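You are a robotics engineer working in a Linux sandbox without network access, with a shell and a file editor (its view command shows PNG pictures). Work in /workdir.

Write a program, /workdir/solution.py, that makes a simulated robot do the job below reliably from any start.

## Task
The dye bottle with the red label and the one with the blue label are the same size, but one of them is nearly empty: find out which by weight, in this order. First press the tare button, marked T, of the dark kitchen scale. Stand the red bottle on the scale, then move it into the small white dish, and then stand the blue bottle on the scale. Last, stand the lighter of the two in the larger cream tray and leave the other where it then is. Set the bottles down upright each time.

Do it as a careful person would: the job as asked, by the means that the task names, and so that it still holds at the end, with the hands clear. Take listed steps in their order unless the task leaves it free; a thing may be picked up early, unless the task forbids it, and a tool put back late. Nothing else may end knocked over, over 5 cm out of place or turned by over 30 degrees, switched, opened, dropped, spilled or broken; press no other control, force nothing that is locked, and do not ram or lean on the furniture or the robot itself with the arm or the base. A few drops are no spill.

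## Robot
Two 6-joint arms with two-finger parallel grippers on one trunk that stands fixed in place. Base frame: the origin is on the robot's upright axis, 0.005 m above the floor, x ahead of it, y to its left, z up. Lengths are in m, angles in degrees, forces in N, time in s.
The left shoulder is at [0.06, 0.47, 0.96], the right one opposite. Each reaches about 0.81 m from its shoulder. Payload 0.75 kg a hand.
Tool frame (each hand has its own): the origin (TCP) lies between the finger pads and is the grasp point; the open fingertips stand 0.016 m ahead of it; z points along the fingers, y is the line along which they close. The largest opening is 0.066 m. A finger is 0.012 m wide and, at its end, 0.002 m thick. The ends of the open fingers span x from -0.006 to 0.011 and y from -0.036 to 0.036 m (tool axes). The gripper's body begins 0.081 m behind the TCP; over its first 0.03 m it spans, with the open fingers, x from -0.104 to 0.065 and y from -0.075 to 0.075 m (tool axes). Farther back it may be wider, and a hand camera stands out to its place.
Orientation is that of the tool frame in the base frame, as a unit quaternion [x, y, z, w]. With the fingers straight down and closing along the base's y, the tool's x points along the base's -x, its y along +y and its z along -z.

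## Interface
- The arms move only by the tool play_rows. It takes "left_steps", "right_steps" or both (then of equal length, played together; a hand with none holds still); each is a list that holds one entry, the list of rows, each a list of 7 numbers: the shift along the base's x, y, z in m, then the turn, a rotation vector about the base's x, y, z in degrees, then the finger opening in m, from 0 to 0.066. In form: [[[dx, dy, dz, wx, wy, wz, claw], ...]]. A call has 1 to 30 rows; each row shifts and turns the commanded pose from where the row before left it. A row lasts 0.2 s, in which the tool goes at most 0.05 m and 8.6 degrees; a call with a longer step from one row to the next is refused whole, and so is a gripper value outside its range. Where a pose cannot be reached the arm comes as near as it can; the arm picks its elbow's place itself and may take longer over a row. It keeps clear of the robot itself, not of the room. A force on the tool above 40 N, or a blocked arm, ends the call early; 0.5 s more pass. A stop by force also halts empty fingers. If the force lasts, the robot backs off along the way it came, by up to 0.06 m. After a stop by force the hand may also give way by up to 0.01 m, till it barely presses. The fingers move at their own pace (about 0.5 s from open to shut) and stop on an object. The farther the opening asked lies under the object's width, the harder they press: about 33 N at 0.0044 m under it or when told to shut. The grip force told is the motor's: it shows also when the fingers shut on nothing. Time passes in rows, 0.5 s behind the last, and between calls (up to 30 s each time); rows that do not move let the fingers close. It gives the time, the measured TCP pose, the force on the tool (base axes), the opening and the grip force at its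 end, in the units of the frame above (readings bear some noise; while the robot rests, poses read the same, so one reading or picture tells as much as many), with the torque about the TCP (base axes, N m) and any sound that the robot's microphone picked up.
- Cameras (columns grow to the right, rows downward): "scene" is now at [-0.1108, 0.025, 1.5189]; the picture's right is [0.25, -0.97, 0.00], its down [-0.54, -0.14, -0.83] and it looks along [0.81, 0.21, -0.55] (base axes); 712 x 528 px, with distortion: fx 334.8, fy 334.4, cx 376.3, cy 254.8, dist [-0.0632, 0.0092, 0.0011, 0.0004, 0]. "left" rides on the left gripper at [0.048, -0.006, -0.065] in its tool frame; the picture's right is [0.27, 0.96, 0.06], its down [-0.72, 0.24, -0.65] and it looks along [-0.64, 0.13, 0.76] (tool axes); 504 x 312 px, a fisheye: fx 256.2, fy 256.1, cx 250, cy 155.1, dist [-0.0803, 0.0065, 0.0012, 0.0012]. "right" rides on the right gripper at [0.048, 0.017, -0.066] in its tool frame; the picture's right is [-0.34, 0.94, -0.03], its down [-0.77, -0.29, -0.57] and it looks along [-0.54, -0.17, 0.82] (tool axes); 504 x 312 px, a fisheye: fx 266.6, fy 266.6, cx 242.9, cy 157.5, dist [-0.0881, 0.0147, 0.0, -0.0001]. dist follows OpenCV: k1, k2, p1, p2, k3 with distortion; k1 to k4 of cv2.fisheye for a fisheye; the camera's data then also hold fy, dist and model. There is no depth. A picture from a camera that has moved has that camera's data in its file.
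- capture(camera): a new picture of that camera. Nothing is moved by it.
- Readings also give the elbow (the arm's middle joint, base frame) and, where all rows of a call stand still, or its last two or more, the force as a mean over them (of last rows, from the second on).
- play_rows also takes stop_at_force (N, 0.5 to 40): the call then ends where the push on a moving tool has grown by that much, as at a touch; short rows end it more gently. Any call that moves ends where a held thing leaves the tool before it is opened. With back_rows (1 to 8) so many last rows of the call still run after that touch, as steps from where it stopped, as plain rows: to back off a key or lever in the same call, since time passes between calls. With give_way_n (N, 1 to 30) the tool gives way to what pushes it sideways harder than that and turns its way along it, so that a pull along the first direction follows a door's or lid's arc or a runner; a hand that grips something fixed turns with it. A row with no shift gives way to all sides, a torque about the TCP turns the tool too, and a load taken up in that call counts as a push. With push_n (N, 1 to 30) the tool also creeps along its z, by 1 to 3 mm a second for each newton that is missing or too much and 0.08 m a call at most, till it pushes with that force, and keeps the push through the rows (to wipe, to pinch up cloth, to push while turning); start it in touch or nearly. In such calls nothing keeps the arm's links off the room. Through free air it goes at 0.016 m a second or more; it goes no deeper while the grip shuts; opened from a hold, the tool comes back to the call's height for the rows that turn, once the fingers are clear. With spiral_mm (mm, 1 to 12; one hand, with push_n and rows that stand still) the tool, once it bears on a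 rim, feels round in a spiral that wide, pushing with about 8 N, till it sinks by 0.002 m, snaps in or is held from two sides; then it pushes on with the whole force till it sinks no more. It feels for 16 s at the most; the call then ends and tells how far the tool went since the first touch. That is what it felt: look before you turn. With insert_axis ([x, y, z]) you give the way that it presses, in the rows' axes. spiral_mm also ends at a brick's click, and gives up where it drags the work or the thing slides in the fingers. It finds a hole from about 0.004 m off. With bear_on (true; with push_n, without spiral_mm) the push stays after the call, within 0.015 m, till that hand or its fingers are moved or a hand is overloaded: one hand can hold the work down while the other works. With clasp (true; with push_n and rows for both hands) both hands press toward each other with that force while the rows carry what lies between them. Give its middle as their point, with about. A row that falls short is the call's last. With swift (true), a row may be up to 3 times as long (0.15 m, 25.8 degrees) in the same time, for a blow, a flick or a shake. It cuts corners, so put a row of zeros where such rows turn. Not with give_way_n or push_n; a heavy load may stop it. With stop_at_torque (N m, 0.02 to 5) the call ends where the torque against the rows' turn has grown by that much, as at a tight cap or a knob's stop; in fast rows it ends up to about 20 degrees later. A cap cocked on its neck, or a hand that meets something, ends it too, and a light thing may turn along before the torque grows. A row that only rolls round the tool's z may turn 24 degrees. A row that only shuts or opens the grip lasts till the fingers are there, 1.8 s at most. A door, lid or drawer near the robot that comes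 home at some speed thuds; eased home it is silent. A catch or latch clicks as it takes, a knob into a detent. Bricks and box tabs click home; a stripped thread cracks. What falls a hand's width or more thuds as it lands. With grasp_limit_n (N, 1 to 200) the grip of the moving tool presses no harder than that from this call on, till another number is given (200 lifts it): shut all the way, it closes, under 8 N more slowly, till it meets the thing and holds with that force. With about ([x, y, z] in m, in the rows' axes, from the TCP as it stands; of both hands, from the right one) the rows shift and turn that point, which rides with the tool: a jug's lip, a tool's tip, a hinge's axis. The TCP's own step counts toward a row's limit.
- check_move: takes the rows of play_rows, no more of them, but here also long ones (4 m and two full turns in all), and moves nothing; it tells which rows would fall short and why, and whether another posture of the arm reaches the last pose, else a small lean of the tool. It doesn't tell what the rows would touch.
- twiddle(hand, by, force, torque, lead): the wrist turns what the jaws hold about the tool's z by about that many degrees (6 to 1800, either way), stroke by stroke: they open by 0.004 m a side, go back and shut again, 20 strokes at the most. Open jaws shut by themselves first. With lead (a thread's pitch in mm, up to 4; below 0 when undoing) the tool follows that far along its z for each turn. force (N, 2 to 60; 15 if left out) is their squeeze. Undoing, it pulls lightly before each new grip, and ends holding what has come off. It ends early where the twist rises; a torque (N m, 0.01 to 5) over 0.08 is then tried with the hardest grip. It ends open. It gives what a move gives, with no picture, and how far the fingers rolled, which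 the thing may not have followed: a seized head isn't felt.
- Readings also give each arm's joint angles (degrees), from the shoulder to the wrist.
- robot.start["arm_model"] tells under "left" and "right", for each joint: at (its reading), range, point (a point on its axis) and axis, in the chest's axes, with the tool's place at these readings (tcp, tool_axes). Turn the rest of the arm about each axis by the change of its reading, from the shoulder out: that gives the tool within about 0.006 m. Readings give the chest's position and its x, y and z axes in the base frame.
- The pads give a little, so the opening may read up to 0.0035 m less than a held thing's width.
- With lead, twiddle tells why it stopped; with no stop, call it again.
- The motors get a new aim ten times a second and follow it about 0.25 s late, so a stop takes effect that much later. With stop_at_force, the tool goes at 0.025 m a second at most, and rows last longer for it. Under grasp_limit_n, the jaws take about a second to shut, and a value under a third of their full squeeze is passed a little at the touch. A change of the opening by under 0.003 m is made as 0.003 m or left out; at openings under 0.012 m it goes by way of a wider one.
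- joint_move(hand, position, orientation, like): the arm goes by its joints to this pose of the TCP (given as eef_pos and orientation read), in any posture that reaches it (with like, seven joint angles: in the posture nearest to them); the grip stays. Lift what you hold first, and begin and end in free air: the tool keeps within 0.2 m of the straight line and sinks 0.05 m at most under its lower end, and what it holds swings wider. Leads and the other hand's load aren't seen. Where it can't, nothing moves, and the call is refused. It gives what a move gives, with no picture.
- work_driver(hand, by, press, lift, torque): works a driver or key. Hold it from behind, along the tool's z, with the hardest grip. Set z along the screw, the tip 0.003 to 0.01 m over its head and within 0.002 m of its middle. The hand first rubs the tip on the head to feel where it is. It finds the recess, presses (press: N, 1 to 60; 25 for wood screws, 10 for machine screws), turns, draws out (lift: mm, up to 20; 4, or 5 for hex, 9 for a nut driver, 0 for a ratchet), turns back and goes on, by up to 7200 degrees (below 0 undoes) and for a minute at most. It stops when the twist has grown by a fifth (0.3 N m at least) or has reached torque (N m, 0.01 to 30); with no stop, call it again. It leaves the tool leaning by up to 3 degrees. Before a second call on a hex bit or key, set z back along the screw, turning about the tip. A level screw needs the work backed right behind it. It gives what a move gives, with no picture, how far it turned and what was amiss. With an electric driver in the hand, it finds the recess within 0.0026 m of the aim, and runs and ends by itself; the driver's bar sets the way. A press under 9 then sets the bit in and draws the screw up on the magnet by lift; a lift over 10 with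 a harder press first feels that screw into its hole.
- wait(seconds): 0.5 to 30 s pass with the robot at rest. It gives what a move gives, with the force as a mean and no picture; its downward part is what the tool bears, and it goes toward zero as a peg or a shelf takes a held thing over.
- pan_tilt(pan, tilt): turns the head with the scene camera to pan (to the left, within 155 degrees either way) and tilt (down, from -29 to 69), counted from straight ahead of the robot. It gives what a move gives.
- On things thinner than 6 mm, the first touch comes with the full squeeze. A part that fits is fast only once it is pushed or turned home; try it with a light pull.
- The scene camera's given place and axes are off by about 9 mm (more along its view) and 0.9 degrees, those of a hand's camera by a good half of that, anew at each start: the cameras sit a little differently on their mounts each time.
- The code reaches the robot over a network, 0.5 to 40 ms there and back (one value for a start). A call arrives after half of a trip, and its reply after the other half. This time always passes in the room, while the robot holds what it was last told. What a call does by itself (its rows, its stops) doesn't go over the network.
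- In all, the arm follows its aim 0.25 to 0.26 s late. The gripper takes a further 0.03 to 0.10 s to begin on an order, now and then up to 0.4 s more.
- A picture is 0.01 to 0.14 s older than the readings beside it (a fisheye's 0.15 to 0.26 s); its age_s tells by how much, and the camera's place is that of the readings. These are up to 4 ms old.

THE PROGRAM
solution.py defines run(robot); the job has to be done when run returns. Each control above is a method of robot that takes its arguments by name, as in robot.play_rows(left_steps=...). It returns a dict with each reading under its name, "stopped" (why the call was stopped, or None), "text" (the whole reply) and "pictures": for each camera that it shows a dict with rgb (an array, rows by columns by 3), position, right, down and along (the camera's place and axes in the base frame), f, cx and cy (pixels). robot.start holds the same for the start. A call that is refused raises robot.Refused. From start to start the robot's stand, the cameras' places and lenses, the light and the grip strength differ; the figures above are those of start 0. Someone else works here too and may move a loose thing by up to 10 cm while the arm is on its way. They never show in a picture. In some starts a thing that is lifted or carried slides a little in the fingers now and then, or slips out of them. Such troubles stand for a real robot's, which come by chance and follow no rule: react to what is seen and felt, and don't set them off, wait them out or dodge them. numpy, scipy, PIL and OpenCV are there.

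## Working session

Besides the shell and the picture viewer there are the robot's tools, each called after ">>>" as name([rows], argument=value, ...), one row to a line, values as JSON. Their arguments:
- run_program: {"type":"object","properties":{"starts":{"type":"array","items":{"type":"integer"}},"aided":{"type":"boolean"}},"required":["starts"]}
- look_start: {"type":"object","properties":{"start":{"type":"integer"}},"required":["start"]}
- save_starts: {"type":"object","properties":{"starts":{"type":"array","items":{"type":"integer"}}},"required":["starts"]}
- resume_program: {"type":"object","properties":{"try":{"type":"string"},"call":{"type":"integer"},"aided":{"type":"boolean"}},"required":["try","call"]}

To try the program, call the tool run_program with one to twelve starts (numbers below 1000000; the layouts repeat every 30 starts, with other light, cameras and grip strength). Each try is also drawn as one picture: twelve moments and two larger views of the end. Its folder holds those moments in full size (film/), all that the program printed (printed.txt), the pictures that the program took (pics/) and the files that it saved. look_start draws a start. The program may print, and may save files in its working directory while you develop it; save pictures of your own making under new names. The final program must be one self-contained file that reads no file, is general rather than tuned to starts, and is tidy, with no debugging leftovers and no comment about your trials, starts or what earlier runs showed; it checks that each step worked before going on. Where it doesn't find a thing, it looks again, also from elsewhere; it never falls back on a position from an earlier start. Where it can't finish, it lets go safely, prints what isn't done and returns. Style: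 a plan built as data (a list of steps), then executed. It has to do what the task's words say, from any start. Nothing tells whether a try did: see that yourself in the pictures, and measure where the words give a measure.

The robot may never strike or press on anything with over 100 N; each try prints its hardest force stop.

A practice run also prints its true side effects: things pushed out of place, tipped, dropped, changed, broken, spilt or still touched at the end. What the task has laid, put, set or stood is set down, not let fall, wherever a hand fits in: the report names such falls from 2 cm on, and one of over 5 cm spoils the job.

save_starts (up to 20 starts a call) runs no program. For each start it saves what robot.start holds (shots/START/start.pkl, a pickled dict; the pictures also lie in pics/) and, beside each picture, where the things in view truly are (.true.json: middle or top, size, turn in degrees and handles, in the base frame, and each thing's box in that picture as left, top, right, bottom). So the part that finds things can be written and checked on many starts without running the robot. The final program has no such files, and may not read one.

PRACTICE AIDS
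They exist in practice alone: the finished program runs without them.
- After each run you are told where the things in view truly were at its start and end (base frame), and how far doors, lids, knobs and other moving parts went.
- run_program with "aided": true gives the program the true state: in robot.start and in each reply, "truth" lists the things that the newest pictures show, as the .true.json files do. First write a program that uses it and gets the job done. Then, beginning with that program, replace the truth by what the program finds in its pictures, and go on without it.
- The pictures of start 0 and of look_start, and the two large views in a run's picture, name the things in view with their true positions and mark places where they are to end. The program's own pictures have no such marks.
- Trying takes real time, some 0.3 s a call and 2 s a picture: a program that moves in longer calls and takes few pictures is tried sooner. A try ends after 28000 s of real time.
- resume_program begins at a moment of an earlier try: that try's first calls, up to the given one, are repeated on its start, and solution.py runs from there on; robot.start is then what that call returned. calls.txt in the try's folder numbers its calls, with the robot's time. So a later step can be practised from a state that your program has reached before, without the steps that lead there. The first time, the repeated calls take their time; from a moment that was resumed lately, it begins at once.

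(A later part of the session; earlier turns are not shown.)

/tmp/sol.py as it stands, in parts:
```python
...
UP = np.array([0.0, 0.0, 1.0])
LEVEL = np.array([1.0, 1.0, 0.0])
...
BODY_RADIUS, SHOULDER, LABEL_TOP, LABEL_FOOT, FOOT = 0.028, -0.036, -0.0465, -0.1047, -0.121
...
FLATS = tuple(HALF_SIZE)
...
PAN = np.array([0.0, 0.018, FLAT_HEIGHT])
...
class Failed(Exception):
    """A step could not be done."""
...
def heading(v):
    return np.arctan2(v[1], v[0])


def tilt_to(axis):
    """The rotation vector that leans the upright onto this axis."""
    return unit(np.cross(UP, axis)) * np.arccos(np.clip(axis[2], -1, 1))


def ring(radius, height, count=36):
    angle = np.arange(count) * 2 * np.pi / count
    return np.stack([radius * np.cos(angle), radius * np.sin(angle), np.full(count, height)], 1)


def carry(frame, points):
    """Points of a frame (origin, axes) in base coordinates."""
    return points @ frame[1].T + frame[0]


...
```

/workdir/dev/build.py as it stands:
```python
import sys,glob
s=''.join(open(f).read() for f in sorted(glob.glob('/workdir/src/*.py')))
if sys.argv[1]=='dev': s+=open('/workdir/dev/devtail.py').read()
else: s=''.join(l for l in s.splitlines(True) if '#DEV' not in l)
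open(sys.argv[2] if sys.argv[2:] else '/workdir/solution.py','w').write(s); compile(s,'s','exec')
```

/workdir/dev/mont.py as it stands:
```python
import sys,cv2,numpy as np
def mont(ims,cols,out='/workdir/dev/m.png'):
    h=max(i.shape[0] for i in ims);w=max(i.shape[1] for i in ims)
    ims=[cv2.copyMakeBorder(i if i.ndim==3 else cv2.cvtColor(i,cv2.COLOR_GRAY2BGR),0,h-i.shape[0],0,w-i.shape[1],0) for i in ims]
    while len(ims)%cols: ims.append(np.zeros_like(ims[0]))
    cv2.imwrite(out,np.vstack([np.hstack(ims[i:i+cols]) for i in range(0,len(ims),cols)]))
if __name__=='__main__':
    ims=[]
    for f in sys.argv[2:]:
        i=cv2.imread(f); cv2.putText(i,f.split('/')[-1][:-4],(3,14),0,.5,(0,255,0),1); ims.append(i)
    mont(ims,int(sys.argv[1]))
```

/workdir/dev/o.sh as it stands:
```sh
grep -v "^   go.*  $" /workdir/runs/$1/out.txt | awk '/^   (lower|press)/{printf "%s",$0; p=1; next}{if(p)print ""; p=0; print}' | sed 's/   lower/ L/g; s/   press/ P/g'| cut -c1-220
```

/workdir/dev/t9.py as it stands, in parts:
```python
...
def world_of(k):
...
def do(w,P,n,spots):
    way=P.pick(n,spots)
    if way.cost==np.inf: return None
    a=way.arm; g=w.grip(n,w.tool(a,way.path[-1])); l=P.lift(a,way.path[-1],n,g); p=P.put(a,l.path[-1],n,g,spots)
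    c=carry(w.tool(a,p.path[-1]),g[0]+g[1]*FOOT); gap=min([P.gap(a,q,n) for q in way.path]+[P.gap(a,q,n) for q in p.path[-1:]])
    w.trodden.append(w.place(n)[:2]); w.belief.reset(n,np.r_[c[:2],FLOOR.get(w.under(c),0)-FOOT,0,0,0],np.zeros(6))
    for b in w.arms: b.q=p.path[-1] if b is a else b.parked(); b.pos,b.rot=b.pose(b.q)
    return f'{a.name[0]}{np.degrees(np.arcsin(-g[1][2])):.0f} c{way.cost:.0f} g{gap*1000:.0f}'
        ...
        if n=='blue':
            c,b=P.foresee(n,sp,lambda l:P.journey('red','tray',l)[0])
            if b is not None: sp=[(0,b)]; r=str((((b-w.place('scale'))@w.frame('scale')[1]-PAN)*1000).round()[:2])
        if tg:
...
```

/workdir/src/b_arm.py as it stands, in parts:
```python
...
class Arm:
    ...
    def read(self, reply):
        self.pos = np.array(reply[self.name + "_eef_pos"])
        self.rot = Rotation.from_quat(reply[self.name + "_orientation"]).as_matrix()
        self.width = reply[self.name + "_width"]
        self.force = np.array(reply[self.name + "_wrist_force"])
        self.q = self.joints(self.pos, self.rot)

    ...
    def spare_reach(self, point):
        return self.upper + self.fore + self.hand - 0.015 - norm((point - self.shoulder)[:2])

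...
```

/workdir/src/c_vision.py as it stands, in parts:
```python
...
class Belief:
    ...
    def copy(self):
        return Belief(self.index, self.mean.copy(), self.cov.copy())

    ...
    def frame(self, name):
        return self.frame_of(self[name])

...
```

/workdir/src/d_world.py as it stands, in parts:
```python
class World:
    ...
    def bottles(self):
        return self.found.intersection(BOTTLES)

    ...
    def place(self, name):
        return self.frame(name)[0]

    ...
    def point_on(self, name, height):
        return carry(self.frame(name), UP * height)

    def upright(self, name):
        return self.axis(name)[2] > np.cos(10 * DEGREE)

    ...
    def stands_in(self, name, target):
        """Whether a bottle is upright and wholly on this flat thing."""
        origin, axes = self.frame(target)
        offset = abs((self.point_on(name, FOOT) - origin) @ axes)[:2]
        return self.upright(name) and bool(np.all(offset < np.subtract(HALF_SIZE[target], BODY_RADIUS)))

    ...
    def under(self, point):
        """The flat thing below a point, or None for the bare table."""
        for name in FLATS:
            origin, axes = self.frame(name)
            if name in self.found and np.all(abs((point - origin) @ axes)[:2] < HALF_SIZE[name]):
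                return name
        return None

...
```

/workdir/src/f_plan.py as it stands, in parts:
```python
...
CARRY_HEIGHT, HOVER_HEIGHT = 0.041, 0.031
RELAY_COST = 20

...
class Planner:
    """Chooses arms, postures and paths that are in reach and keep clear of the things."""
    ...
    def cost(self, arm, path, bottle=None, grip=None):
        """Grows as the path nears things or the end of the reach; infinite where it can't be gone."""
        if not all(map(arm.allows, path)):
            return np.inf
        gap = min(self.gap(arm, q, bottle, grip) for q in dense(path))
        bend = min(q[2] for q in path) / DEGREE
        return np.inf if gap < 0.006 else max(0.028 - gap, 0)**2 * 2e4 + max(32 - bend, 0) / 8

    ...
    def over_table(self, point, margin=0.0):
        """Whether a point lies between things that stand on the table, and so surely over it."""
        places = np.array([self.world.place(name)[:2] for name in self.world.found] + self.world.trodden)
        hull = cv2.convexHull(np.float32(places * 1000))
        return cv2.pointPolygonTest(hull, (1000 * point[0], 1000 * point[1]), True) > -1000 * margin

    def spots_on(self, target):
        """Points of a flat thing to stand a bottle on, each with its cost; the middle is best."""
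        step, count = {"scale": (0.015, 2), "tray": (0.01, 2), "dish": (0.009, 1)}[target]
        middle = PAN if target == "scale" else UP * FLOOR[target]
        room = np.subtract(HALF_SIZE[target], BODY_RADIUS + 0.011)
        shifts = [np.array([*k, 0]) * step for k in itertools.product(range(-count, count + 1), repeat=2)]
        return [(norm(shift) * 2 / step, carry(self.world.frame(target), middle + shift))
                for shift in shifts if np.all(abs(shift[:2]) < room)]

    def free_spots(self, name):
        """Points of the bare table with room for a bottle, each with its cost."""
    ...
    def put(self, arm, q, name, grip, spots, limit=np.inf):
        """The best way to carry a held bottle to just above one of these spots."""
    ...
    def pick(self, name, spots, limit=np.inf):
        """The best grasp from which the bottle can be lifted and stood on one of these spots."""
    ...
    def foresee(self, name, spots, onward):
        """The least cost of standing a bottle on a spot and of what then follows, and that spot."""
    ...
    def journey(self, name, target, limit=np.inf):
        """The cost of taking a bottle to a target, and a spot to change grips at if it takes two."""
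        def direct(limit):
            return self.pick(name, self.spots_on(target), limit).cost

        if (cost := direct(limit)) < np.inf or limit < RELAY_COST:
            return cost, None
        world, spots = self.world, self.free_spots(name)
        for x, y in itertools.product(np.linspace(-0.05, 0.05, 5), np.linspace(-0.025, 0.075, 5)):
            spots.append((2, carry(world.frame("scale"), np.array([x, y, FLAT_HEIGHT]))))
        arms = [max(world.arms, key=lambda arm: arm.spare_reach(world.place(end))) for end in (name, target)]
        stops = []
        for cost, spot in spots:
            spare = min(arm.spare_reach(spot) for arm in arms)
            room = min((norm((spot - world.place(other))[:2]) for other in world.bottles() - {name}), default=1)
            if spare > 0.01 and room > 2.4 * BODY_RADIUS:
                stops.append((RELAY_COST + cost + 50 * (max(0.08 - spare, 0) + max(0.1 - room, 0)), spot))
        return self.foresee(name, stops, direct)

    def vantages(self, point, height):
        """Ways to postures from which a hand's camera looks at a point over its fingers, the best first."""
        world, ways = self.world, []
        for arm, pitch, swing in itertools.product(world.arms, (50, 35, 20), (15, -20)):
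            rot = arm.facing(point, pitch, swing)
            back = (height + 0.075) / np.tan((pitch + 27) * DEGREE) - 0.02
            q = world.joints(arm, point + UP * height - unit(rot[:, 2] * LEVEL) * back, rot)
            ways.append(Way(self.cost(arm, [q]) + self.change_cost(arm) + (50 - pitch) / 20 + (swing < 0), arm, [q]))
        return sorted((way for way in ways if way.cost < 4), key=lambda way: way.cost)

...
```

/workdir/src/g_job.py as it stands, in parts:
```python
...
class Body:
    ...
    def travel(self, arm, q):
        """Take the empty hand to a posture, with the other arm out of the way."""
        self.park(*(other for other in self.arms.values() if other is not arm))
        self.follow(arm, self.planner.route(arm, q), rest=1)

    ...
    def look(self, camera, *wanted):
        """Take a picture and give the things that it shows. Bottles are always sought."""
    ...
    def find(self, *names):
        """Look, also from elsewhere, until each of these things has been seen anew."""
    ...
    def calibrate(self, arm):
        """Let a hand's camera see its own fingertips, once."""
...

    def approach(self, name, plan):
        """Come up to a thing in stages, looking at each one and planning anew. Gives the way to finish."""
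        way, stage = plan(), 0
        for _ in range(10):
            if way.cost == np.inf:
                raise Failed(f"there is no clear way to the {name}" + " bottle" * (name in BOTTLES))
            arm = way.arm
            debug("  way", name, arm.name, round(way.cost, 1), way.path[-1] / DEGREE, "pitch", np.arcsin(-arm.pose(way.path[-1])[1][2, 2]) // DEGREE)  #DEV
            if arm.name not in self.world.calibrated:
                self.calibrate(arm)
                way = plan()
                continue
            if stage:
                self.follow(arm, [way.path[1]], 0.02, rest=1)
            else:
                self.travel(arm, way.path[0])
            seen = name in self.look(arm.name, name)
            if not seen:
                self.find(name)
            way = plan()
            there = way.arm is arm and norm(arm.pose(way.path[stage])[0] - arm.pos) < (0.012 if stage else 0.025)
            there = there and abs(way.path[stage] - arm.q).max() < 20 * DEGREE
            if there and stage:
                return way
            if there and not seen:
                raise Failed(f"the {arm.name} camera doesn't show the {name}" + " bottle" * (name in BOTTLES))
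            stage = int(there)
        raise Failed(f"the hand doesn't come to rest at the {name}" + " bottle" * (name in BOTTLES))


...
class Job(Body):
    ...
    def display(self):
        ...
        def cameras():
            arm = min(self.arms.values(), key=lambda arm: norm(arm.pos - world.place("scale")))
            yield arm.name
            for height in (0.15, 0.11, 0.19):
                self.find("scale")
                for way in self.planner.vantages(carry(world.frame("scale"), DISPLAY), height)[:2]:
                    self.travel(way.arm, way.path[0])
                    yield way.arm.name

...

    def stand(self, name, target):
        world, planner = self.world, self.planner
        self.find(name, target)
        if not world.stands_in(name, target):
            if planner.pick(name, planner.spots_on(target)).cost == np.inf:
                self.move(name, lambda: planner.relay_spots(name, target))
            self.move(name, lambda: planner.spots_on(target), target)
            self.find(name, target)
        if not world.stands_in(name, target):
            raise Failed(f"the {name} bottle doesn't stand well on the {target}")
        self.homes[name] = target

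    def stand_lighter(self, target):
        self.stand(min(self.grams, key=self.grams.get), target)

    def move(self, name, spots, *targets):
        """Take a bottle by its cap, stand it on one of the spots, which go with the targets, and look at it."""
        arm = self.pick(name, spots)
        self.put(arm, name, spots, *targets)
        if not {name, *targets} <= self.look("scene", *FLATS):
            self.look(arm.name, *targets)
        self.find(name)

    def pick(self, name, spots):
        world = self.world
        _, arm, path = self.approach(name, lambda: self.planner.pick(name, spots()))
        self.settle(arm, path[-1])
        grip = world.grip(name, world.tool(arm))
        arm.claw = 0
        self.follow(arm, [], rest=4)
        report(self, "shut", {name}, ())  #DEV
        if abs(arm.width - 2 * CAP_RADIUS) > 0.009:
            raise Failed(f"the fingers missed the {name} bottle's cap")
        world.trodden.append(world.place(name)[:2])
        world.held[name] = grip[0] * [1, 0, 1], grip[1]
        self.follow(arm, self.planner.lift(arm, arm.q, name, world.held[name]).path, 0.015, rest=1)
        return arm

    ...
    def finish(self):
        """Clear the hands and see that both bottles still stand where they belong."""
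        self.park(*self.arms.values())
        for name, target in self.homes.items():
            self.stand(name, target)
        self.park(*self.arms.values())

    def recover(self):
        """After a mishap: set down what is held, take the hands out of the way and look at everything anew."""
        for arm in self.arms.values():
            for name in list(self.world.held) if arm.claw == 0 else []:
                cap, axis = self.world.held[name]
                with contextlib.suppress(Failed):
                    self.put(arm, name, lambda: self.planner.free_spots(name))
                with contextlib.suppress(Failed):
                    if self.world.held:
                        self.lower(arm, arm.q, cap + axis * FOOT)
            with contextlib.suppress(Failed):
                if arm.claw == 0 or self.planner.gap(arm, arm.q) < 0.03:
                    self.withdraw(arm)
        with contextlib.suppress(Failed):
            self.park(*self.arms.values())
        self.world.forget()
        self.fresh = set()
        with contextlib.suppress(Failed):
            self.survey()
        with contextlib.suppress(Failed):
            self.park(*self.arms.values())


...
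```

```bash
cd /workdir && export OMP_NUM_THREADS=1 && python3 - <<'E'
s=open('src/f_plan.py').read()
s=s.replace("RELAY_COST = 20","RELAY_COST = 30").replace("limit < RELAY_COST","limit <= RELAY_COST")
s=s.replace('''    def spots_on(self, target):
        """Points of a flat thing to stand a bottle on, each with its cost; the middle is best."""''','''    def spots_on(self, target, best=None):
        """Points of a flat thing to stand a bottle on, each with its cost. The best is given in its axes."""''')
s=s.replace('''        return [(norm(shift) * 2 / step, carry(''','''        aside = 0 if best is None else best - middle
        return [(norm(shift - aside) * 2 / step, carry(''')
s=s.replace('''    def vantages(self''','''    def leaving_room(self, name, target):
        """The point of a flat thing, in its axes, at which a bottle lets another get from the dish to the tray."""
        world = self.world
        waiting = [other for other in world.bottles() - {name} if world.under(world.place(other)) == "dish"]
        for most in (RELAY_COST, np.inf) if waiting and target == "scale" and "tray" in world.found else ():
            _, spot = self.foresee(name, self.spots_on(target),
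                                   lambda limit: self.journey(waiting[0], "tray", min(limit, most))[0])
            if spot is not None:
                return (spot - world.place(target)) @ world.frame(target)[1]
        return None

    def vantages(self''')
s=s.replace('''        places = np.array([self.world.place(name)[:2] for name in self.world.found] + self.world.trodden)
''','''        places = np.array([self.world.place(name) for name in self.world.found] + self.world.trodden)[:, :2]
''')
open('src/f_plan.py','w').write(s)

s=open('src/g_job.py').read()
s=s.replace('''    def approach(self, name, plan):
        """Come up to a thing in stages, looking at each one and planning anew. Gives the way to finish."""
        way, stage = plan(), 0
''','''    def inspect(self, name):
        """Have a close look at a thing with a hand's camera."""
        for way in self.planner.vantages(self.world.place(name) * LEVEL + UP * self.world.belief.table, 0.22)[:4]:
            self.calibrate(way.arm)
            self.travel(way.arm, way.path[0])
            if name in self.look(way.arm.name, *FLATS):
                return

    def approach(self, name, plan):
        """Come up to a thing in stages, looking at each one and planning anew. Gives the way to finish."""
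        way, stage = plan(), 0
        if way.cost == np.inf:
            self.inspect(name)
            way = plan()
''')
a=s.index('    def stand(self'); b=s.index('    def stand_lighter(self')
s=s[:a]+'''    def stand(self, name, target):
        """Stand a bottle on a flat thing, with a stop on the way if one grip can't take it there."""
        world, planner = self.world, self.planner
        for _ in range(4):
            self.find(name, target)
            if self.homes.get(name) == target and world.stands_in(name, target):
                return
            if not world.upright(name):
                self.inspect(name)
            _, stop = planner.journey(name, target)
            if stop is None:
                best = planner.leaving_room(name, target)
                self.move(name, lambda: planner.spots_on(target, best), target)
                self.homes[name] = target
            else:
                self.move(name, lambda: [(0, stop)] + [(3, spot) for spot in stop + ring(0.008, 0, 6)])
        raise Failed(f"the {name} bottle doesn't stay on the {target}")

'''+s[b:]
s=s.replace('''        world.trodden.append(world.place(name)[:2])
''','''        if world.upright(name):
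            world.trodden.append(world.point_on(name, FOOT))
        self.homes.pop(name, None)
''')
s=s.replace('''                    self.put(arm, name, lambda: self.planner.free_spots(name))
''','''                    self.put(arm, name, lambda: self.planner.free_spots(name)
                             + [(0, spot) for spot in self.world.trodden[-1:]])
''')
s=s.replace('''        for name, target in self.homes.items():
            self.stand(name, target)
''','''        lighter = min(self.grams, key=self.grams.get)
        for name, target in {"red": "dish", "blue": "scale", lighter: "tray"}.items():
            self.stand(name, target)
''')
s=s.replace('''            arm = min(self.arms.values(), key=lambda arm: norm(arm.pos - world.place("scale")))
            yield arm.name
''','''            yield from [arm.name for arm in self.arms.values() if norm(arm.pos - world.place("scale")) < 0.3]
''')
open('src/g_job.py','w').write(s)
s=open('dev/t9.py').read()
s=s.replace('''            c,b=P.foresee(n,sp,lambda l:P.journey('red','tray',l)[0])
            if b is not None: sp=[(0,b)]; r=str((((b-w.place('scale'))@w.frame('scale')[1]-PAN)*1000).round()[:2])''','''            b=P.leaving_room(n,tg); sp=P.spots_on(tg,b); r=str(b)''')
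open('dev/t9.py','w').write(s)
E
cat > dev/t10.py <<'E'
# lying bottles along the carry paths
from t9 import *
rng=np.random.default_rng(0); res=[]
for k in range(30):
    w=world_of(k); P=Planner(w); s=f'{k}'
    if not w.upright('red'): continue
    for j in range(4):
        a,b=[(w.place('red'),w.place('scale')),(w.place('dish'),w.place('scale')),(w.place('dish'),w.place('tray')),(w.place('dish'),w.place('tray'))][j]
        p=a+(b-a)*rng.uniform(.3,.7); yaw=rng.uniform(-np.pi,np.pi); ax=np.array([np.cos(yaw),np.sin(yaw),0]); c=p+ax*.1
        old=w.belief['red'].copy(); z=.028+(.018 if w.under(c) or w.under(c-ax*.06) else 0)
        if min(norm((c-w.place(o))[:2]) for o in('blue','yellow'))<.05: continue
        w.belief['red'][:]=np.r_[c[:2],z,tilt_to(ax)]; t=time.time()
        way=P.pick('red',P.spots_on(['scale','dish','tray','tray'][j])); tag=''
        if way.cost==np.inf: way=P.pick('red',P.free_spots('red')); tag='f'
        arm=max(w.arms,key=lambda a:a.spare_reach(c))
        s+=f" | d{norm((c-arm.shoulder)[:2]):.2f} y{(np.degrees(yaw-heading(c-arm.shoulder))+180)%360-180:4.0f} {tag}{way.cost:.0f} {time.time()-t:.0f}s"; res.append(way.cost<np.inf); w.belief['red'][:]=old
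    print(s,flush=True)
print(np.mean(res))
E
(python3 dev/t9.py 13 21 18 & python3 dev/t10.py; wait); python3 dev/build.py dev
```

```text
0 | d0.64 y-129 10 2s | d0.56 y-132 4 0s | d0.51 y 175 48 1s | d0.59 y 102 16 1s
1 | d0.25 y 119 5 2s | d0.26 y 154 4 0s | d0.34 y-177 finf 1s | d0.39 y-114 5 3s
2 | d0.61 y  50 finf 0s | d0.70 y   9 finf 0s | d0.63 y -94 finf 0s | d0.63 y  74 finf 0s
3 | d0.35 y -54 4 0s | d0.26 y 133 5 2s | d0.49 y  33 finf 0s | d0.48 y -44 finf 0s
4 | d0.57 y 116 4 0s | d0.68 y-111 finf 0s | d0.55 y 171 33 2s | d0.72 y -19 finf 0s
5 | d0.62 y-106 9 1s | d0.69 y-100 finf 0s | d0.55 y 172 f25 6s | d0.69 y  70 finf 0s
6 | d0.49 y 157 4 0s | d0.61 y -49 f9 1s | d0.52 y-126 10 15s | d0.60 y -88 finf 0s
7 | d0.41 y  69 5 1s | d0.34 y-179 6 1s | d0.46 y-113 4 1s | d0.59 y  13 finf 0s
8 | d0.55 y  95 5 1s | d0.48 y-159 4 0s | d0.57 y-102 10 5s | d0.49 y-176 29 7s
9 | d0.28 y 130 5 2s | d0.48 y -36 11 0s | d0.39 y 162 finf 1s | d0.59 y -24 finf 0s
10 | d0.64 y  33 finf 0s | d0.52 y 129 finf 1s | d0.61 y 102 10 2s | d0.52 y-179 27 3s
11 | d0.36 y  52 5 1s | d0.30 y 138 5 2s | d0.39 y 113 5 3s | d0.39 y 147 4 0s
12 | d0.21 y 177 4 0s | d0.31 y 100 5 1s | d0.45 y -76 10 2s | d0.36 y 152 4 1s
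13 | d0.67 y -18 finf 0s | d0.59 y 111 5 0s | d0.76 y 122 finf 0s | d0.63 y 151 60 5s
14 | d0.23 y 158 4 0s | d0.46 y -10 finf 0s | d0.37 y-160 4 1s | d0.37 y-159 4 1s
15 | d0.67 y -65 finf 0s | d0.64 y  59 finf 0s | d0.68 y-133 finf 0s | d0.68 y -57 finf 0s
16 | d0.66 y-116 16 0s | d0.68 y  49 finf 0s | d0.73 y  44 finf 0s | d0.78 y  -1 finf 0s
17 | d0.60 y  83 18 1s | d0.67 y -91 finf 0s | d0.69 y  60 finf 0s | d0.63 y -86 finf 0s
19 | d0.52 y-161 4 0s | d0.56 y 153 28 1s | d0.57 y 149 finf 1s | d0.76 y -86 finf 0s
20 | d0.42 y  23 7 2s | d0.46 y  42 9 3s | d0.40 y-147 4 1s | d0.39 y-176 finf 1s
21 | d0.70 y -52 finf 0s | d0.62 y 131 12 2s | d0.77 y -98 finf 0s | d0.73 y 168 finf 0s
22 | d0.64 y  42 finf 0s | d0.54 y-135 4 1s | d0.67 y -72 finf 0s | d0.54 y 136 finf 1s
23 | d0.55 y-143 4 0s | d0.56 y 124 finf 1s | d0.74 y-130 finf 0s | d0.71 y  89 finf 0s
24 | d0.57 y-172 4 0s | d0.50 y-171 4 0s | d0.68 y  53 finf 0s | d0.72 y  38 finf 0s
25 | d0.57 y 159 4 0s | d0.63 y  59 finf 0s | d0.62 y 127 29 3s | d0.69 y  56 finf 0s
26 | d0.54 y-156 5 1s | d0.59 y-154 4 0s | d0.72 y  65 finf 0s | d0.62 y-112 11 2s
27 | d0.53 y 126 18 1s | d0.72 y -81 finf 0s | d0.61 y 108 17 1s | d0.75 y  -2 finf 0s
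28 | d0.65 y  31 finf 0s | d0.50 y 131 finf 1s | d0.60 y -92 17 3s | d0.62 y-111 finf 0s
29 | d0.57 y  83 22 0s | d0.61 y-170 9 5s | d0.72 y -29 finf 0s | d0.73 y  15 finf 0s
0.5344827586206896Traceback (most recent call last):
  File "/workdir/dev/t9.py", line 39, in <module>
    b=P.leaving_room(n,tg); sp=P.spots_on(tg,b); r=str(b)
  File "<string>", line 1139, in leaving_room
  File "<string>", line 1110, in foresee
  File "<string>", line 1140, in <lambda>
  File "<string>", line 1120, in journey
  File "<string>", line 1118, in direct
  File "<string>", line 1096, in pick
  File "<string>", line 1074, in put
  File "<string>", line 1023, in over_table
ValueError: setting an array element with a sequence. The requested array has an inhomogeneous shape after 1 dimensions. The detected shape was (8,) + inhomogeneous part.
```

>>> run_program(starts=[18,21,23,11], aided=true)

```text
start 18: the program ran to its end; ended at 402 s after 311 calls; force stops 0; side effects: none; picture: runs/012_start18/film.png
truly, at the start (base frame, m): kitchen scale tare button middle [0.286, -0.186, 0.929], slid to -0.0 (shut 0.0, open 0.002); dye bottle middle [0.383, -0.4, 0.949], turned 96.0 degrees; kitchen scale pan top [0.34, -0.29, 0.928], turned 180.0 degrees; gem dish top [0.372, -0.467, 0.913], turned 70.0 degrees; dye bottle middle [0.493, -0.223, 0.973], turned 66.0 degrees; finished work tray top [0.514, -0.349, 0.913], turned 96.0 degrees; kitchen scale middle [0.34, -0.272, 0.919], turned 180.0 degrees; dye bottle cap middle [0.493, -0.223, 1.031], turned 66.0 degrees; dye bottle cap middle [0.439, -0.41, 0.941], turned 96.0 degrees; gem dish middle [0.372, -0.467, 0.919], turned 70.0 degrees; finished work tray middle [0.514, -0.349, 0.919], turned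 96.0 degrees; dye bottle cap middle [0.562, -0.526, 1.031], turned 84.0 degrees; dye bottle middle [0.562, -0.526, 0.973], turned 84.0 degrees
truly, at the end (base frame, m): kitchen scale tare button middle [0.286, -0.186, 0.929], slid to -0.0 (shut 0.0, open 0.002); dye bottle middle [0.511, -0.349, 0.977], turned 54.0 degrees; kitchen scale pan top [0.34, -0.29, 0.928], turned 180.0 degrees; gem dish top [0.368, -0.467, 0.913], turned 70.0 degrees; dye bottle middle [0.342, -0.29, 0.991], turned 69.0 degrees; finished work tray top [0.514, -0.349, 0.913], turned 96.0 degrees; dye bottle cap middle [0.562, -0.526, 1.031], turned 84.0 degrees; gem dish middle [0.368, -0.467, 0.919], turned 70.0 degrees; dye bottle cap middle [0.342, -0.29, 1.049], turned 69.0 degrees; dye bottle middle [0.562, -0.526, 0.973], turned 84.0 degrees; dye bottle cap middle [0.511, -0.349, 1.035], turned 54.0 degrees
truly, parts that move: kitchen scale tare button slides from 0 (shut) to 2 (open) mm: -0 at the start, -0 to 2 on the way, -0 at the end
The red bottle weighs 71 g.
Trouble with 'move the red bottle into the dish': the red bottle doesn't come to rest over its place.
The blue bottle weighs 196 g.
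Done.

start 21: the program ran to its end; ended at 290 s after 197 calls; force stops 0; side effects: none; picture: runs/012_start21/film.png
truly, at the start (base frame, m): kitchen scale tare button middle [0.437, -0.011, 0.939], slid to -0.0 (shut 0.0, open 0.002); dye bottle middle [0.643, -0.175, 0.982], turned 127.0 degrees; kitchen scale pan top [0.547, -0.054, 0.938], turned -139.0 degrees; gem dish top [0.722, -0.12, 0.923], turned 125.0 degrees; dye bottle middle [0.601, 0.125, 0.982], turned 136.0 degrees; finished work tray top [0.688, 0.069, 0.923], turned 137.0 degrees; kitchen scale middle [0.535, -0.04, 0.929], turned -139.0 degrees; dye bottle cap middle [0.601, 0.125, 1.04], turned 136.0 degrees; dye bottle cap middle [0.643, -0.175, 1.04], turned 127.0 degrees
truly, at the end (base frame, m): kitchen scale tare button middle [0.437, -0.011, 0.939], slid to -0.0 (shut 0.0, open 0.002); dye bottle middle [0.688, 0.066, 0.986], turned 159.0 degrees; kitchen scale pan top [0.547, -0.054, 0.938], turned -139.0 degrees; gem dish top [0.722, -0.12, 0.923], turned 125.0 degrees; dye bottle middle [0.591, -0.055, 1.0], turned 124.0 degrees; finished work tray top [0.688, 0.069, 0.923], turned 137.0 degrees
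truly, parts that move: kitchen scale tare button slides from 0 (shut) to 2 (open) mm: -0 at the start, -0 to 2 on the way, -0 at the end
The red bottle weighs 71 g.
The blue bottle weighs 196 g.
Done.

start 23: the program ran to its end; ended at 205 s after 152 calls; force stops 0; side effects: none; picture: runs/012_start23/film.png
truly, at the start (base frame, m): kitchen scale tare button middle [0.363, 0.104, 0.922], slid to -0.0 (shut 0.0, open 0.002); dye bottle middle [0.549, -0.078, 0.966], turned 121.0 degrees; kitchen scale pan top [0.474, 0.065, 0.921], turned -137.0 degrees; gem dish top [0.641, -0.01, 0.906], turned 139.0 degrees; dye bottle middle [0.54, 0.234, 0.966], turned 136.0 degrees; finished work tray top [0.631, 0.153, 0.906], turned 124.0 degrees; dye bottle cap middle [0.54, 0.234, 1.024], turned 136.0 degrees; dye bottle cap middle [0.549, -0.078, 1.024], turned 121.0 degrees; kitchen scale middle [0.462, 0.078, 0.912], turned -137.0 degrees; finished work tray middle [0.631, 0.153, 0.912], turned 124.0 degrees; gem dish middle [0.641, -0.01, 0.912], turned 139.0 degrees
truly, at the end (base frame, m): kitchen scale tare button middle [0.363, 0.104, 0.922], slid to -0.0 (shut 0.0, open 0.002); dye bottle middle [0.633, 0.149, 0.97], turned 139.0 degrees; kitchen scale pan top [0.474, 0.065, 0.921], turned -137.0 degrees; gem dish top [0.641, -0.01, 0.906], turned 139.0 degrees; dye bottle middle [0.475, 0.064, 0.984], turned 118.0 degrees; finished work tray top [0.631, 0.153, 0.906], turned 124.0 degrees
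truly, parts that move: kitchen scale tare button slides from 0 (shut) to 2 (open) mm: -0 at the start, -0 to 2 on the way, -0 at the end
The red bottle weighs 71 g.
The blue bottle weighs 196 g.
Done.

start 11: the program ran to its end; ended at 202 s after 151 calls; force stops 0; side effects: none; picture: runs/012_start11/film.png
truly, at the start (base frame, m): kitchen scale tare button middle [0.349, -0.191, 0.938], slid to -0.0 (shut 0.0, open 0.002); dye bottle middle [0.342, -0.44, 0.981], turned 74.0 degrees; kitchen scale pan top [0.398, -0.298, 0.937], turned 177.0 degrees; gem dish top [0.458, -0.46, 0.922], turned 85.0 degrees; dye bottle middle [0.548, -0.234, 0.981], turned 76.0 degrees; finished work tray top [0.567, -0.344, 0.922], turned 84.0 degrees; dye bottle cap middle [0.342, -0.44, 1.039], turned 74.0 degrees; kitchen scale middle [0.399, -0.28, 0.928], turned 177.0 degrees; gem dish middle [0.458, -0.46, 0.928], turned 85.0 degrees; dye bottle cap middle [0.548, -0.234, 1.039], turned 76.0 degrees; finished work tray middle [0.567, -0.344, 0.928], turned 84.0 degrees; dye bottle cap middle [0.623, -0.534, 1.039], turned 84.0 degrees; dye bottle middle [0.623, -0.534, 0.981], turned 84.0 degrees
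truly, at the end (base frame, m): kitchen scale tare button middle [0.349, -0.191, 0.938], slid to -0.0 (shut 0.0, open 0.002); dye bottle middle [0.568, -0.343, 0.985], turned 82.0 degrees; kitchen scale pan top [0.398, -0.298, 0.937], turned 177.0 degrees; gem dish top [0.458, -0.46, 0.922], turned 85.0 degrees; dye bottle middle [0.399, -0.297, 0.999], turned 78.0 degrees; finished work tray top [0.567, -0.344, 0.922], turned 84.0 degrees; dye bottle cap middle [0.399, -0.297, 1.057], turned 78.0 degrees; dye bottle cap middle [0.623, -0.534, 1.039], turned 84.0 degrees; gem dish middle [0.458, -0.46, 0.928], turned 85.0 degrees; dye bottle middle [0.623, -0.534, 0.981], turned 84.0 degrees; dye bottle cap middle [0.568, -0.343, 1.043], turned 82.0 degrees
truly, parts that move: kitchen scale tare button slides from 0 (shut) to 2 (open) mm: -0 at the start, -0 to 2 on the way, -0 at the end
The red bottle weighs 71 g.
The blue bottle weighs 196 g.
Done.
```

```bash
cd /workdir && sed -i 's/w.trodden.append(w.place(n)\[:2\])/w.trodden.append(w.place(n))/' dev/t9.py; bash dev/o.sh 012_start18 | grep -v "new place scene" | cut -c1-190 | head -130
```

```text
STEP find the things
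 look 19s scene  S no-tray no-dish R[15,-12,5]t98/98 B Y[13,-9,10] 
 look 19s scene  S no-tray no-dish R[13,-10,7]t98/98 B Y[13,-8,10] 
 look 19s scene  S T[10,-7,10] no-dish R[12,-9,8]t98/98 B Y[13,-8,10] 
STEP have both bottles upright and the scale empty
  way red right 7.6 [   4.6   35.3   69.5    5.6   97.4 -165.9] pitch 67.0
 look 42s right  no-scale T[3,-8,2] no-dish B[3,-8,2] Y[4,-9,2] [2, 0, 2, 2, 1, -1]
  way red right 6.1 [   5.1   35.3   71.9    4.7   96.4 -164.2] pitch 65.0
 look 70s right  T[2,-4,6] R[3,-4,5]t98/98 B[3,-4,5] [1, -4, -3, 0, 1, -2]
  way red right 5.8 [   5.8   34.7   70.7    6.2   98.  -163.1] pitch 65.0
 look 72s right  T[2,-4,6] R[3,-4,5]t98/98 [1, -3, -2, 0, 1, -2]
 look 77s shut  R[3,-3,4]t98/98 
 look 96s right  R[0,-2,0]t1/1 [1, -1, 0, 1, 1, -1]
 look 96s scene  S[1,-3,5] T[-11,-4,5] no-dish R[2,-3,4]t1/1 B[2,-3,4] 
  put red () seen 3.0 miss 65 [ 2.6  0.9 -1.2] [ 55.3   1.1 -14.9]
 look 101s right  R[1,-6,6]t2/1 Y[3,-3,5] [2, -2, 2, 0, 0, -1]
 look 101s scene  S[1,-3,5] T[-11,-4,5] D[-10,3,5] R[2,-4,5]t1/1 B[2,-3,5] 
  put red () seen 0.7 miss 32 [ 2.2  0.6 -0.9] [ 55.4   1.  -14.7]
 look 105s right  R[2,-3,5]t1/1 B[1,-3,5] Y[2,-2,5] [3, -3, 2, 0, -1, -2]
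 look 105s scene  S[1,-2,5] T[-11,-3,5] D[-10,3,5] R[2,-3,5]t1/1 B[2,-3,5] Y[2,-2,5] 
  put red () seen 0.4 miss 14 [ 2.3  0.8 -1.1] [ 55.3   1.2 -14.8]
 look 106s right  R[2,-3,5]t0/1 Y[2,-2,5] [2, -2, 1, 0, -1, -2]
 look 106s scene  S[1,-2,6] T[-11,-3,6] D[-10,3,6] R[2,-3,5]t0/1 B[2,-3,5] Y[2,-3,6] 
  put red () seen 0.3 miss 15 [ 2.4  1.  -0.8] [ 55.3   1.1 -14.8]
 look 109s right  R[2,-3,6]t1/1 B[2,-3,5] Y[2,-2,5] [3, -3, 2, 0, -1, -2]
 look 109s scene  S[1,-2,6] T[-11,-3,6] D[-10,4,6] R[3,-3,6]t1/1 B[2,-3,5] Y[2,-3,6] 
  put red () seen 0.3 miss 15 [ 2.2  0.9 -1.2] [ 55.3   1.  -14.8]
 look 110s right  R[2,-3,6]t0/1 B[2,-2,5] Y[2,-3,6] [3, -3, 2, 0, -1, -2]
 look 110s scene  S[0,-2,6] T[-11,-3,6] D[-10,4,6] R[2,-2,6]t0/1 B[2,-2,5] Y[2,-3,6] 
  put red () seen 0.8 miss 1 [ 2.4  1.  -1.3] [ 55.3   1.  -14.8]
 L 28.3 0.8 L 24.2 -0.1 L 20.5 0.3 L 16.8 0.3 L 12.4 -0.4 L 9.3 0.9 L 5.2 -0.1 L 0.5 -0.7 L 0.4 3.9 L 0.1 3.7
 look 124s scene  S[0,-2,6] T[-10,-3,6] D[-10,4,6] R[2,-4,5] B[2,-2,5] Y[2,-3,6] 
STEP press the tare button
  way scale right 0.6 [ 48.2   3.5 111.9   8.9  45.5 158.8] pitch 69.0
 look 131s right  S[0,-3,5] [0, 3, 4, 0, 1, -2]
  way scale right 0.6 [ 47.3   3.9 111.4   8.2  47.3 158. ] pitch 71.0
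 look 133s right  S[1,-3,5] [-1, 4, 3, -1, 1, -2]
 P [ 0.1 -0.4  4. ] 0 P [ 1.1 -0.2  1.5] 0 P [-1.1  0.2 -2.9] 0 P [ 0.1  0.7 -4.4] 1
   go right 1 [0.1 0.6 1.5] [-2.6  0.   9.9] 0.0   click
 P [ 0.1  0.6 -5.9] 3 P [ 0.3  0.7 -6.2] 6
 look 145s right  S[1,-3,5] [0, 3, 3, 0, 1, -2]
 look 147s right  S[1,-3,5] B[1,-3,4] [0, 3, 5, -1, 1, -2]
display 0 0.97 [1.1 1.1]
 look 148s right  S[1,-3,5] B[1,-3,4] [0, 3, 4, -1, 1, -2]
display 0 0.97 [1.1 1.1]
STEP stand the red bottle on the scale and read its weight
 look 148s scene  S[1,-3,5] no-tray D[-9,2,5] B[1,-3,4] 
 look 153s scene  S T[-10,-4,5] D[-9,3,5] R[4,-5,3] B Y[3,-3,5] 
  way red right 2.1 [-17.3  -5.9 119.8  57.7  26.6 111.4] pitch 35.0
 look 155s right  T[-10,-4,5] R[2,-3,4] B[2,-3,4] Y[2,-3,5] [3, -5, 4, -1, 1, -2]
  way red right 0.5 [-15.7  -7.6 121.1  56.8  25.5 113.3] pitch 35.0
 look 157s right  T[-10,-4,5] R[2,-4,4] B[1,-3,4] Y[2,-2,5] [3, -4, 4, -1, 1, -2]
 look 160s shut  R[2,-2,4]t1/1 
 look 162s right  no-scale T[-10,-4,4] R[2,-3,4]t1/1 B[1,-3,4] Y[2,-2,5] [4, -4, 4, -1, 1, -2]
 look 162s scene  S[1,-3,4] T[-10,-4,4] D[-9,3,4] R[2,-3,4]t2/1 B[1,-3,4] Y[2,-2,5] 
  put red ('scale',) seen 0.3 miss 241 [ 3.2  0.9 -1.4] [ 46.8   1.2 -33.1]
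 look 169s right  no-scale T[-9,-4,4] R[2,-5,5]t1/1 B[1,-3,4] [3, 0, 5, 0, 1, -1]
 look 169s scene  S[1,-3,4] T[-9,-4,4] no-dish R[1,-3,4]t0/1 B[2,-3,4] Y[2,-3,5] 
  put red ('scale',) seen 2.3 miss 3 [ 3.4  0.9 -1.4] [ 47.3  -0.  -32.3]
 L 9.1 -0.2 L 5.5 0.4 L 0.9 -0.6 L -1.0 2.1 L -1.0 3.9
 look 180s scene  S[1,-3,4] T[-9,-4,4] D[-9,2,4] R[3,-5,1] B[2,-3,4] 
    new place right ('red', 87, 87, 4, None)
 look 180s right  S[1,-3,4] T[-9,-4,4] R[1,-4,4] B[1,-3,4] [2, 0, 4, -1, 0, -2]
    new place right ('red', 38, 57, 11, 101)
 look 184s right  S[1,-3,4] R B[1,-3,4] [1, 2, 4, 0, 1, -2]
display 71 0.97 [1.1 1.1]
 look 186s right  S[1,-3,4] R B[1,-4,4] [1, 2, 4, -1, 1, -2]
display 71 0.97 [1.1 1.1]
STEP move the red bottle into the dish
 look 186s scene  S[1,-3,4] no-tray D[-9,2,4] R[0,-3,4] B[1,-3,4] 
  way red right 1.1 [ 17.9 -20.5 126.4  47.2  33.5 121.5] pitch 36.0
 look 190s right  S[1,-3,4] T[-8,-4,4] R[1,-3,4] B[1,-3,3] [1, 0, 4, -1, 0, -2]
  way red right 0.4 [ 18.  -20.6 126.9  49.3  32.8 119.6] pitch 35.0
 look 192s right  S[0,-3,4] T[-7,-4,4] R[1,-4,4] B[0,-4,3] [2, 0, 4, -1, 0, -2]
 look 196s shut  R[1,-4,4] 
 look 197s right  T[-7,-4,4] no-dish R[0,-3,4]t2/0 B[0,-4,3] [2, 1, 3, -1, 1, -1]
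 look 197s scene  S[0,-3,4] no-tray no-dish R[0,-4,2] B[0,-3,3] Y[2,-3,4] 
  put red ('dish',) UNSEEN 0.4 miss 176 [ 2.   0.3 -2.9] [ 46.8  -1.2 -33.1]
 look 203s right  S[0,-3,4] T[-5,-3,4] no-dish R[1,-2,5] B[0,-3,3] Y[1,-2,4] [3, -3, 5, -1, 0, -3]
 look 203s scene  S[0,-3,4] T[-6,-3,4] D[-9,2,4] R[0,-3,4] B[0,-3,3] Y[2,-2,4] 
  put red ('dish',) seen 3.5 miss 6 [ 2.   0.6 -2.9] [ 46.7   0.4 -33.2]
 L 26.0 2.2 L 20.7 -1.3 L 17.2 0.5 L 13.8 0.6 L 13.6 3.8 L 13.3 3.7 L 13.3 4.0 L 13.1 3.8
 look 213s right  S[0,-3,4] T[-6,-3,4] no-dish R[1,-3,4]t3/4 B[0,-3,3] [2, -4, 3, -1, 0, -2]
 look 213s scene  S[0,-3,4] T[-6,-3,4] D[-9,2,4] R[1,-3,4]t3/4 B[0,-3,3] Y[2,-2,4] 
  put red ('dish',) seen 2.3 miss 12 [ 2.8  1.  -3. ] [ 47.1   0.7 -32.6]
 look 215s right  S[0,-3,4] T[-5,-3,4] no-dish R[0,-3,3]t0/1 B[0,-3,3] Y[1,-2,4] [2, -3, 3, -1, 0, -2]
 look 215s scene  S[0,-3,4] T[-6,-3,4] D[-10,2,4] R[0,-3,4]t1/1 B[0,-3,3] Y[1,-2,4] 
  put red ('dish',) seen 2.9 miss 1 [ 3.   1.2 -3.3] [ 47.1   0.5 -32.7]
 L 22.2 0.1 L 17.8 -0.4 L 14.6 0.8 L 14.5 3.9 L 14.3 3.8 L 14.1 3.8 L 13.9 3.8
 look 224s right  S[0,-3,4] T[-6,-3,4] no-dish R[1,-3,3]t3/4 B[0,-3,3] [2, -4, 3, -1, 0, -2]
 look 224s scene  S[0,-3,4] T[-6,-3,4] D[-9,2,4] R[1,-3,3]t3/4 B[0,-3,3] Y[2,-2,4] 
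  put red ('dish',) seen 2.2 miss 10 [ 3.   0.8 -2.8] [ 47.5   1.  -32. ]
 look 227s right  S[0,-3,4] T[-6,-3,4] no-dish R[2,-3,4]t1/1 B[0,-3,3] Y[1,-2,4] [3, -4, 3, -1, 0, -2]
 look 227s scene  S[0,-3,4] T[-6,-3,4] D[-9,2,4] R[2,-3,3]t0/1 B[0,-3,3] Y[1,-2,4] 
  put red ('dish',) seen 3.0 miss 2 [ 3.   0.9 -3.2] [ 47.8   0.9 -31.6]
 L 24.8 0.4 L 20.2 -0.6 L 16.2 0.0 L 13.9 1.7 L 13.7 3.8 L 13.6 3.9 L 13.5 3.9
 look 235s right  S[0,-3,4] T[-6,-3,4] no-dish R[1,-3,4]t3/3 B[0,-3,3] [3, -4, 3, -1, 0, -2]
 look 235s scene  S[0,-3,4] T[-6,-3,4] D[-9,2,4] R[1,-3,3]t3/3 B[0,-3,3] Y[2,-2,4] 
  put red ('dish',) seen 2.3 miss 9 [ 3.1  1.2 -3.2] [ 47.9   0.8 -31.5]
 look 237s right  S[0,-3,4] T[-6,-3,4] no-dish R[1,-3,3]t1/1 B[0,-3,3] Y[1,-2,3] [3, -4, 3, -1, 0, -3]
 look 237s scene  S[0,-3,4] T[-6,-3,4] D[-9,2,4] R[1,-3,3]t0/1 B[0,-3,3] Y[1,-2,3] 
  put red ('dish',) seen 3.1 miss 2 [ 2.8  0.8 -2.8] [ 47.9   1.1 -31.5]
 L 23.8 1.3 L 18.7 -1.1 L 13.7 -1.0 L 13.7 4.0 L 13.5 3.8 L 13.2 3.7 L 13.0 3.8
 look 246s right  S[0,-3,4] T[-6,-3,4] no-dish R[1,-3,4]t4/5 B[0,-3,3] [3, -4, 3, -1, 0, -2]
 look 246s scene  S[0,-3,4] T[-6,-3,4] D[-8,2,4] R[1,-3,3]t4/5 B[0,-3,3] Y[1,-2,3] 
  put red ('dish',) seen 2.3 miss 14 [ 3.4  0.8 -3. ] [ 48.9   1.7 -29.8]
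 look 248s right  S[0,-3,3] T[-5,-3,3] no-dish R[1,-3,4]t1/1 B[0,-3,3] Y[1,-2,3] [2, -3, 3, -1, 0, -2]
 look 248s scene  S[0,-3,3] T[-5,-3,3] D[-9,2,3] R[0,-3,3]t0/1 B[0,-3,3] Y[1,-2,3] 
  put red ('dish',) seen 3.2 miss 2 [ 3.4  1.1 -2.9] [ 49.    1.8 -29.6]
 L 24.7 1.5 L 20.1 -0.6 L 16.2 0.1 L 13.8 1.6 L 13.5 3.7 L 12.8 3.3 L 12.7 3.9 L 11.6 2.9
 look 258s right  S[0,-3,3] T[-5,-3,3] no-dish R[1,-3,3]t4/4 B[0,-3,3] Y[1,-2,3] [2, -4, 3, -1, 0, -2]
 look 258s scene  S[0,-3,3] no-tray D[-9,2,3] R[1,-3,3]t4/4 B[0,-3,3] Y[1,-2,3] 
  put red ('dish',) seen 2.2 miss 11 [ 4.1  1.2 -2.9] [ 49.6   3.1 -28.5]
 look 261s right  S[0,-3,3] T[-4,-2,3] no-dish R[1,-2,3]t1/1 B[0,-3,3] Y[1,-2,3] [2, -3, 3, -1, 0, -2]
 look 261s scene  S[0,-3,3] no-tray D[-9,2,3] R[1,-2,3]t0/1 B[0,-3,3] Y[1,-2,3] 
  put red ('dish',) seen 3.7 miss 1 [ 4.3  0.9 -3.2] [ 49.5   3.  -28.6]
 L 25.7 1.1 L 21.2 -0.5 L 16.7 -0.5 L 14.1 1.4 L 13.9 3.8 L 13.7 3.8 L 12.8 3.1 L 12.0 3.2
TROUBLE the red bottle doesn't come to rest over its place
 look 271s right  S[0,-3,3] T[-4,-2,3] R[1,-2,3]t4/4 B[0,-3,3] Y[1,-2,3] [2, -4, 3, -1, 0, -2]
 look 271s scene  S[0,-3,3] no-tray D[-9,2,3] R[1,-2,3]t4/4 B[0,-3,3] Y[1,-2,3] 
  put red () seen 9.3 miss 173 [ 4.8  0.8 -3.2] [ 50.3   4.2 -27.2]
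 look 281s right  T[-4,-2,3] R[1,-5,1]t1/1 B[0,-3,3] [2, -2, 2, 0, 1, -2]
 look 281s scene  S[0,-3,3] no-tray no-dish R[1,-4,1]t1/1 B[0,-3,3] Y[1,-2,3] 
  put red () seen 2.2 miss 3 [ 4.8  0.9 -3.2] [ 50.3   4.2 -27. ]
 L 9.8 0.4 L 5.4 -0.4 L 1.3 -0.1 L -1.4 1.3 L -1.5 3.9
 look 295s scene  S no-tray no-dish R[8,-6,9] B Y[12,-5,9] 
 look 295s scene  S T[-2,-6,9] no-dish R[9,-6,8] B Y[14,-5,8] 
 look 295s scene  S T[-1,-6,9] no-dish R[9,-5,8] B Y[14,-5,9] 
 look 295s scene  S T[-1,-6,9] D[2,-2,9] R[10,-5,8] B Y[15,-5,8] 
  way red right 2.0 [ 18.2 -19.4 124.7  46.7  31.9 121. ] pitch 34.0
```

```bash
cd /workdir && export OMP_NUM_THREADS=1 && python3 dev/rp.py 012_start18 4 28 41 42 | grep -E "^(4|28|41|42) "
```

```text
4    new place right ('dish', 31, 31, 1, None)
28 look 162s right  no-scale T[-10,-4,4] D[3,-3,4] R[2,-3,4]t1/1 B[1,-3,4] Y[2,-2,4] [4, -4, 4, -1, 1, -2]
41 look 203s right  S[1,-3,3] T[-5,-4,3] no-dish R[1,-2,5] B[0,-3,3] Y[2,-3,4] [3, -3, 4, -1, 0, -3]
42 look 203s scene  S[1,-3,3] T[-6,-4,3] D[-9,2,3] R[1,-3,4] B[1,-3,3] Y[2,-2,4] 
```

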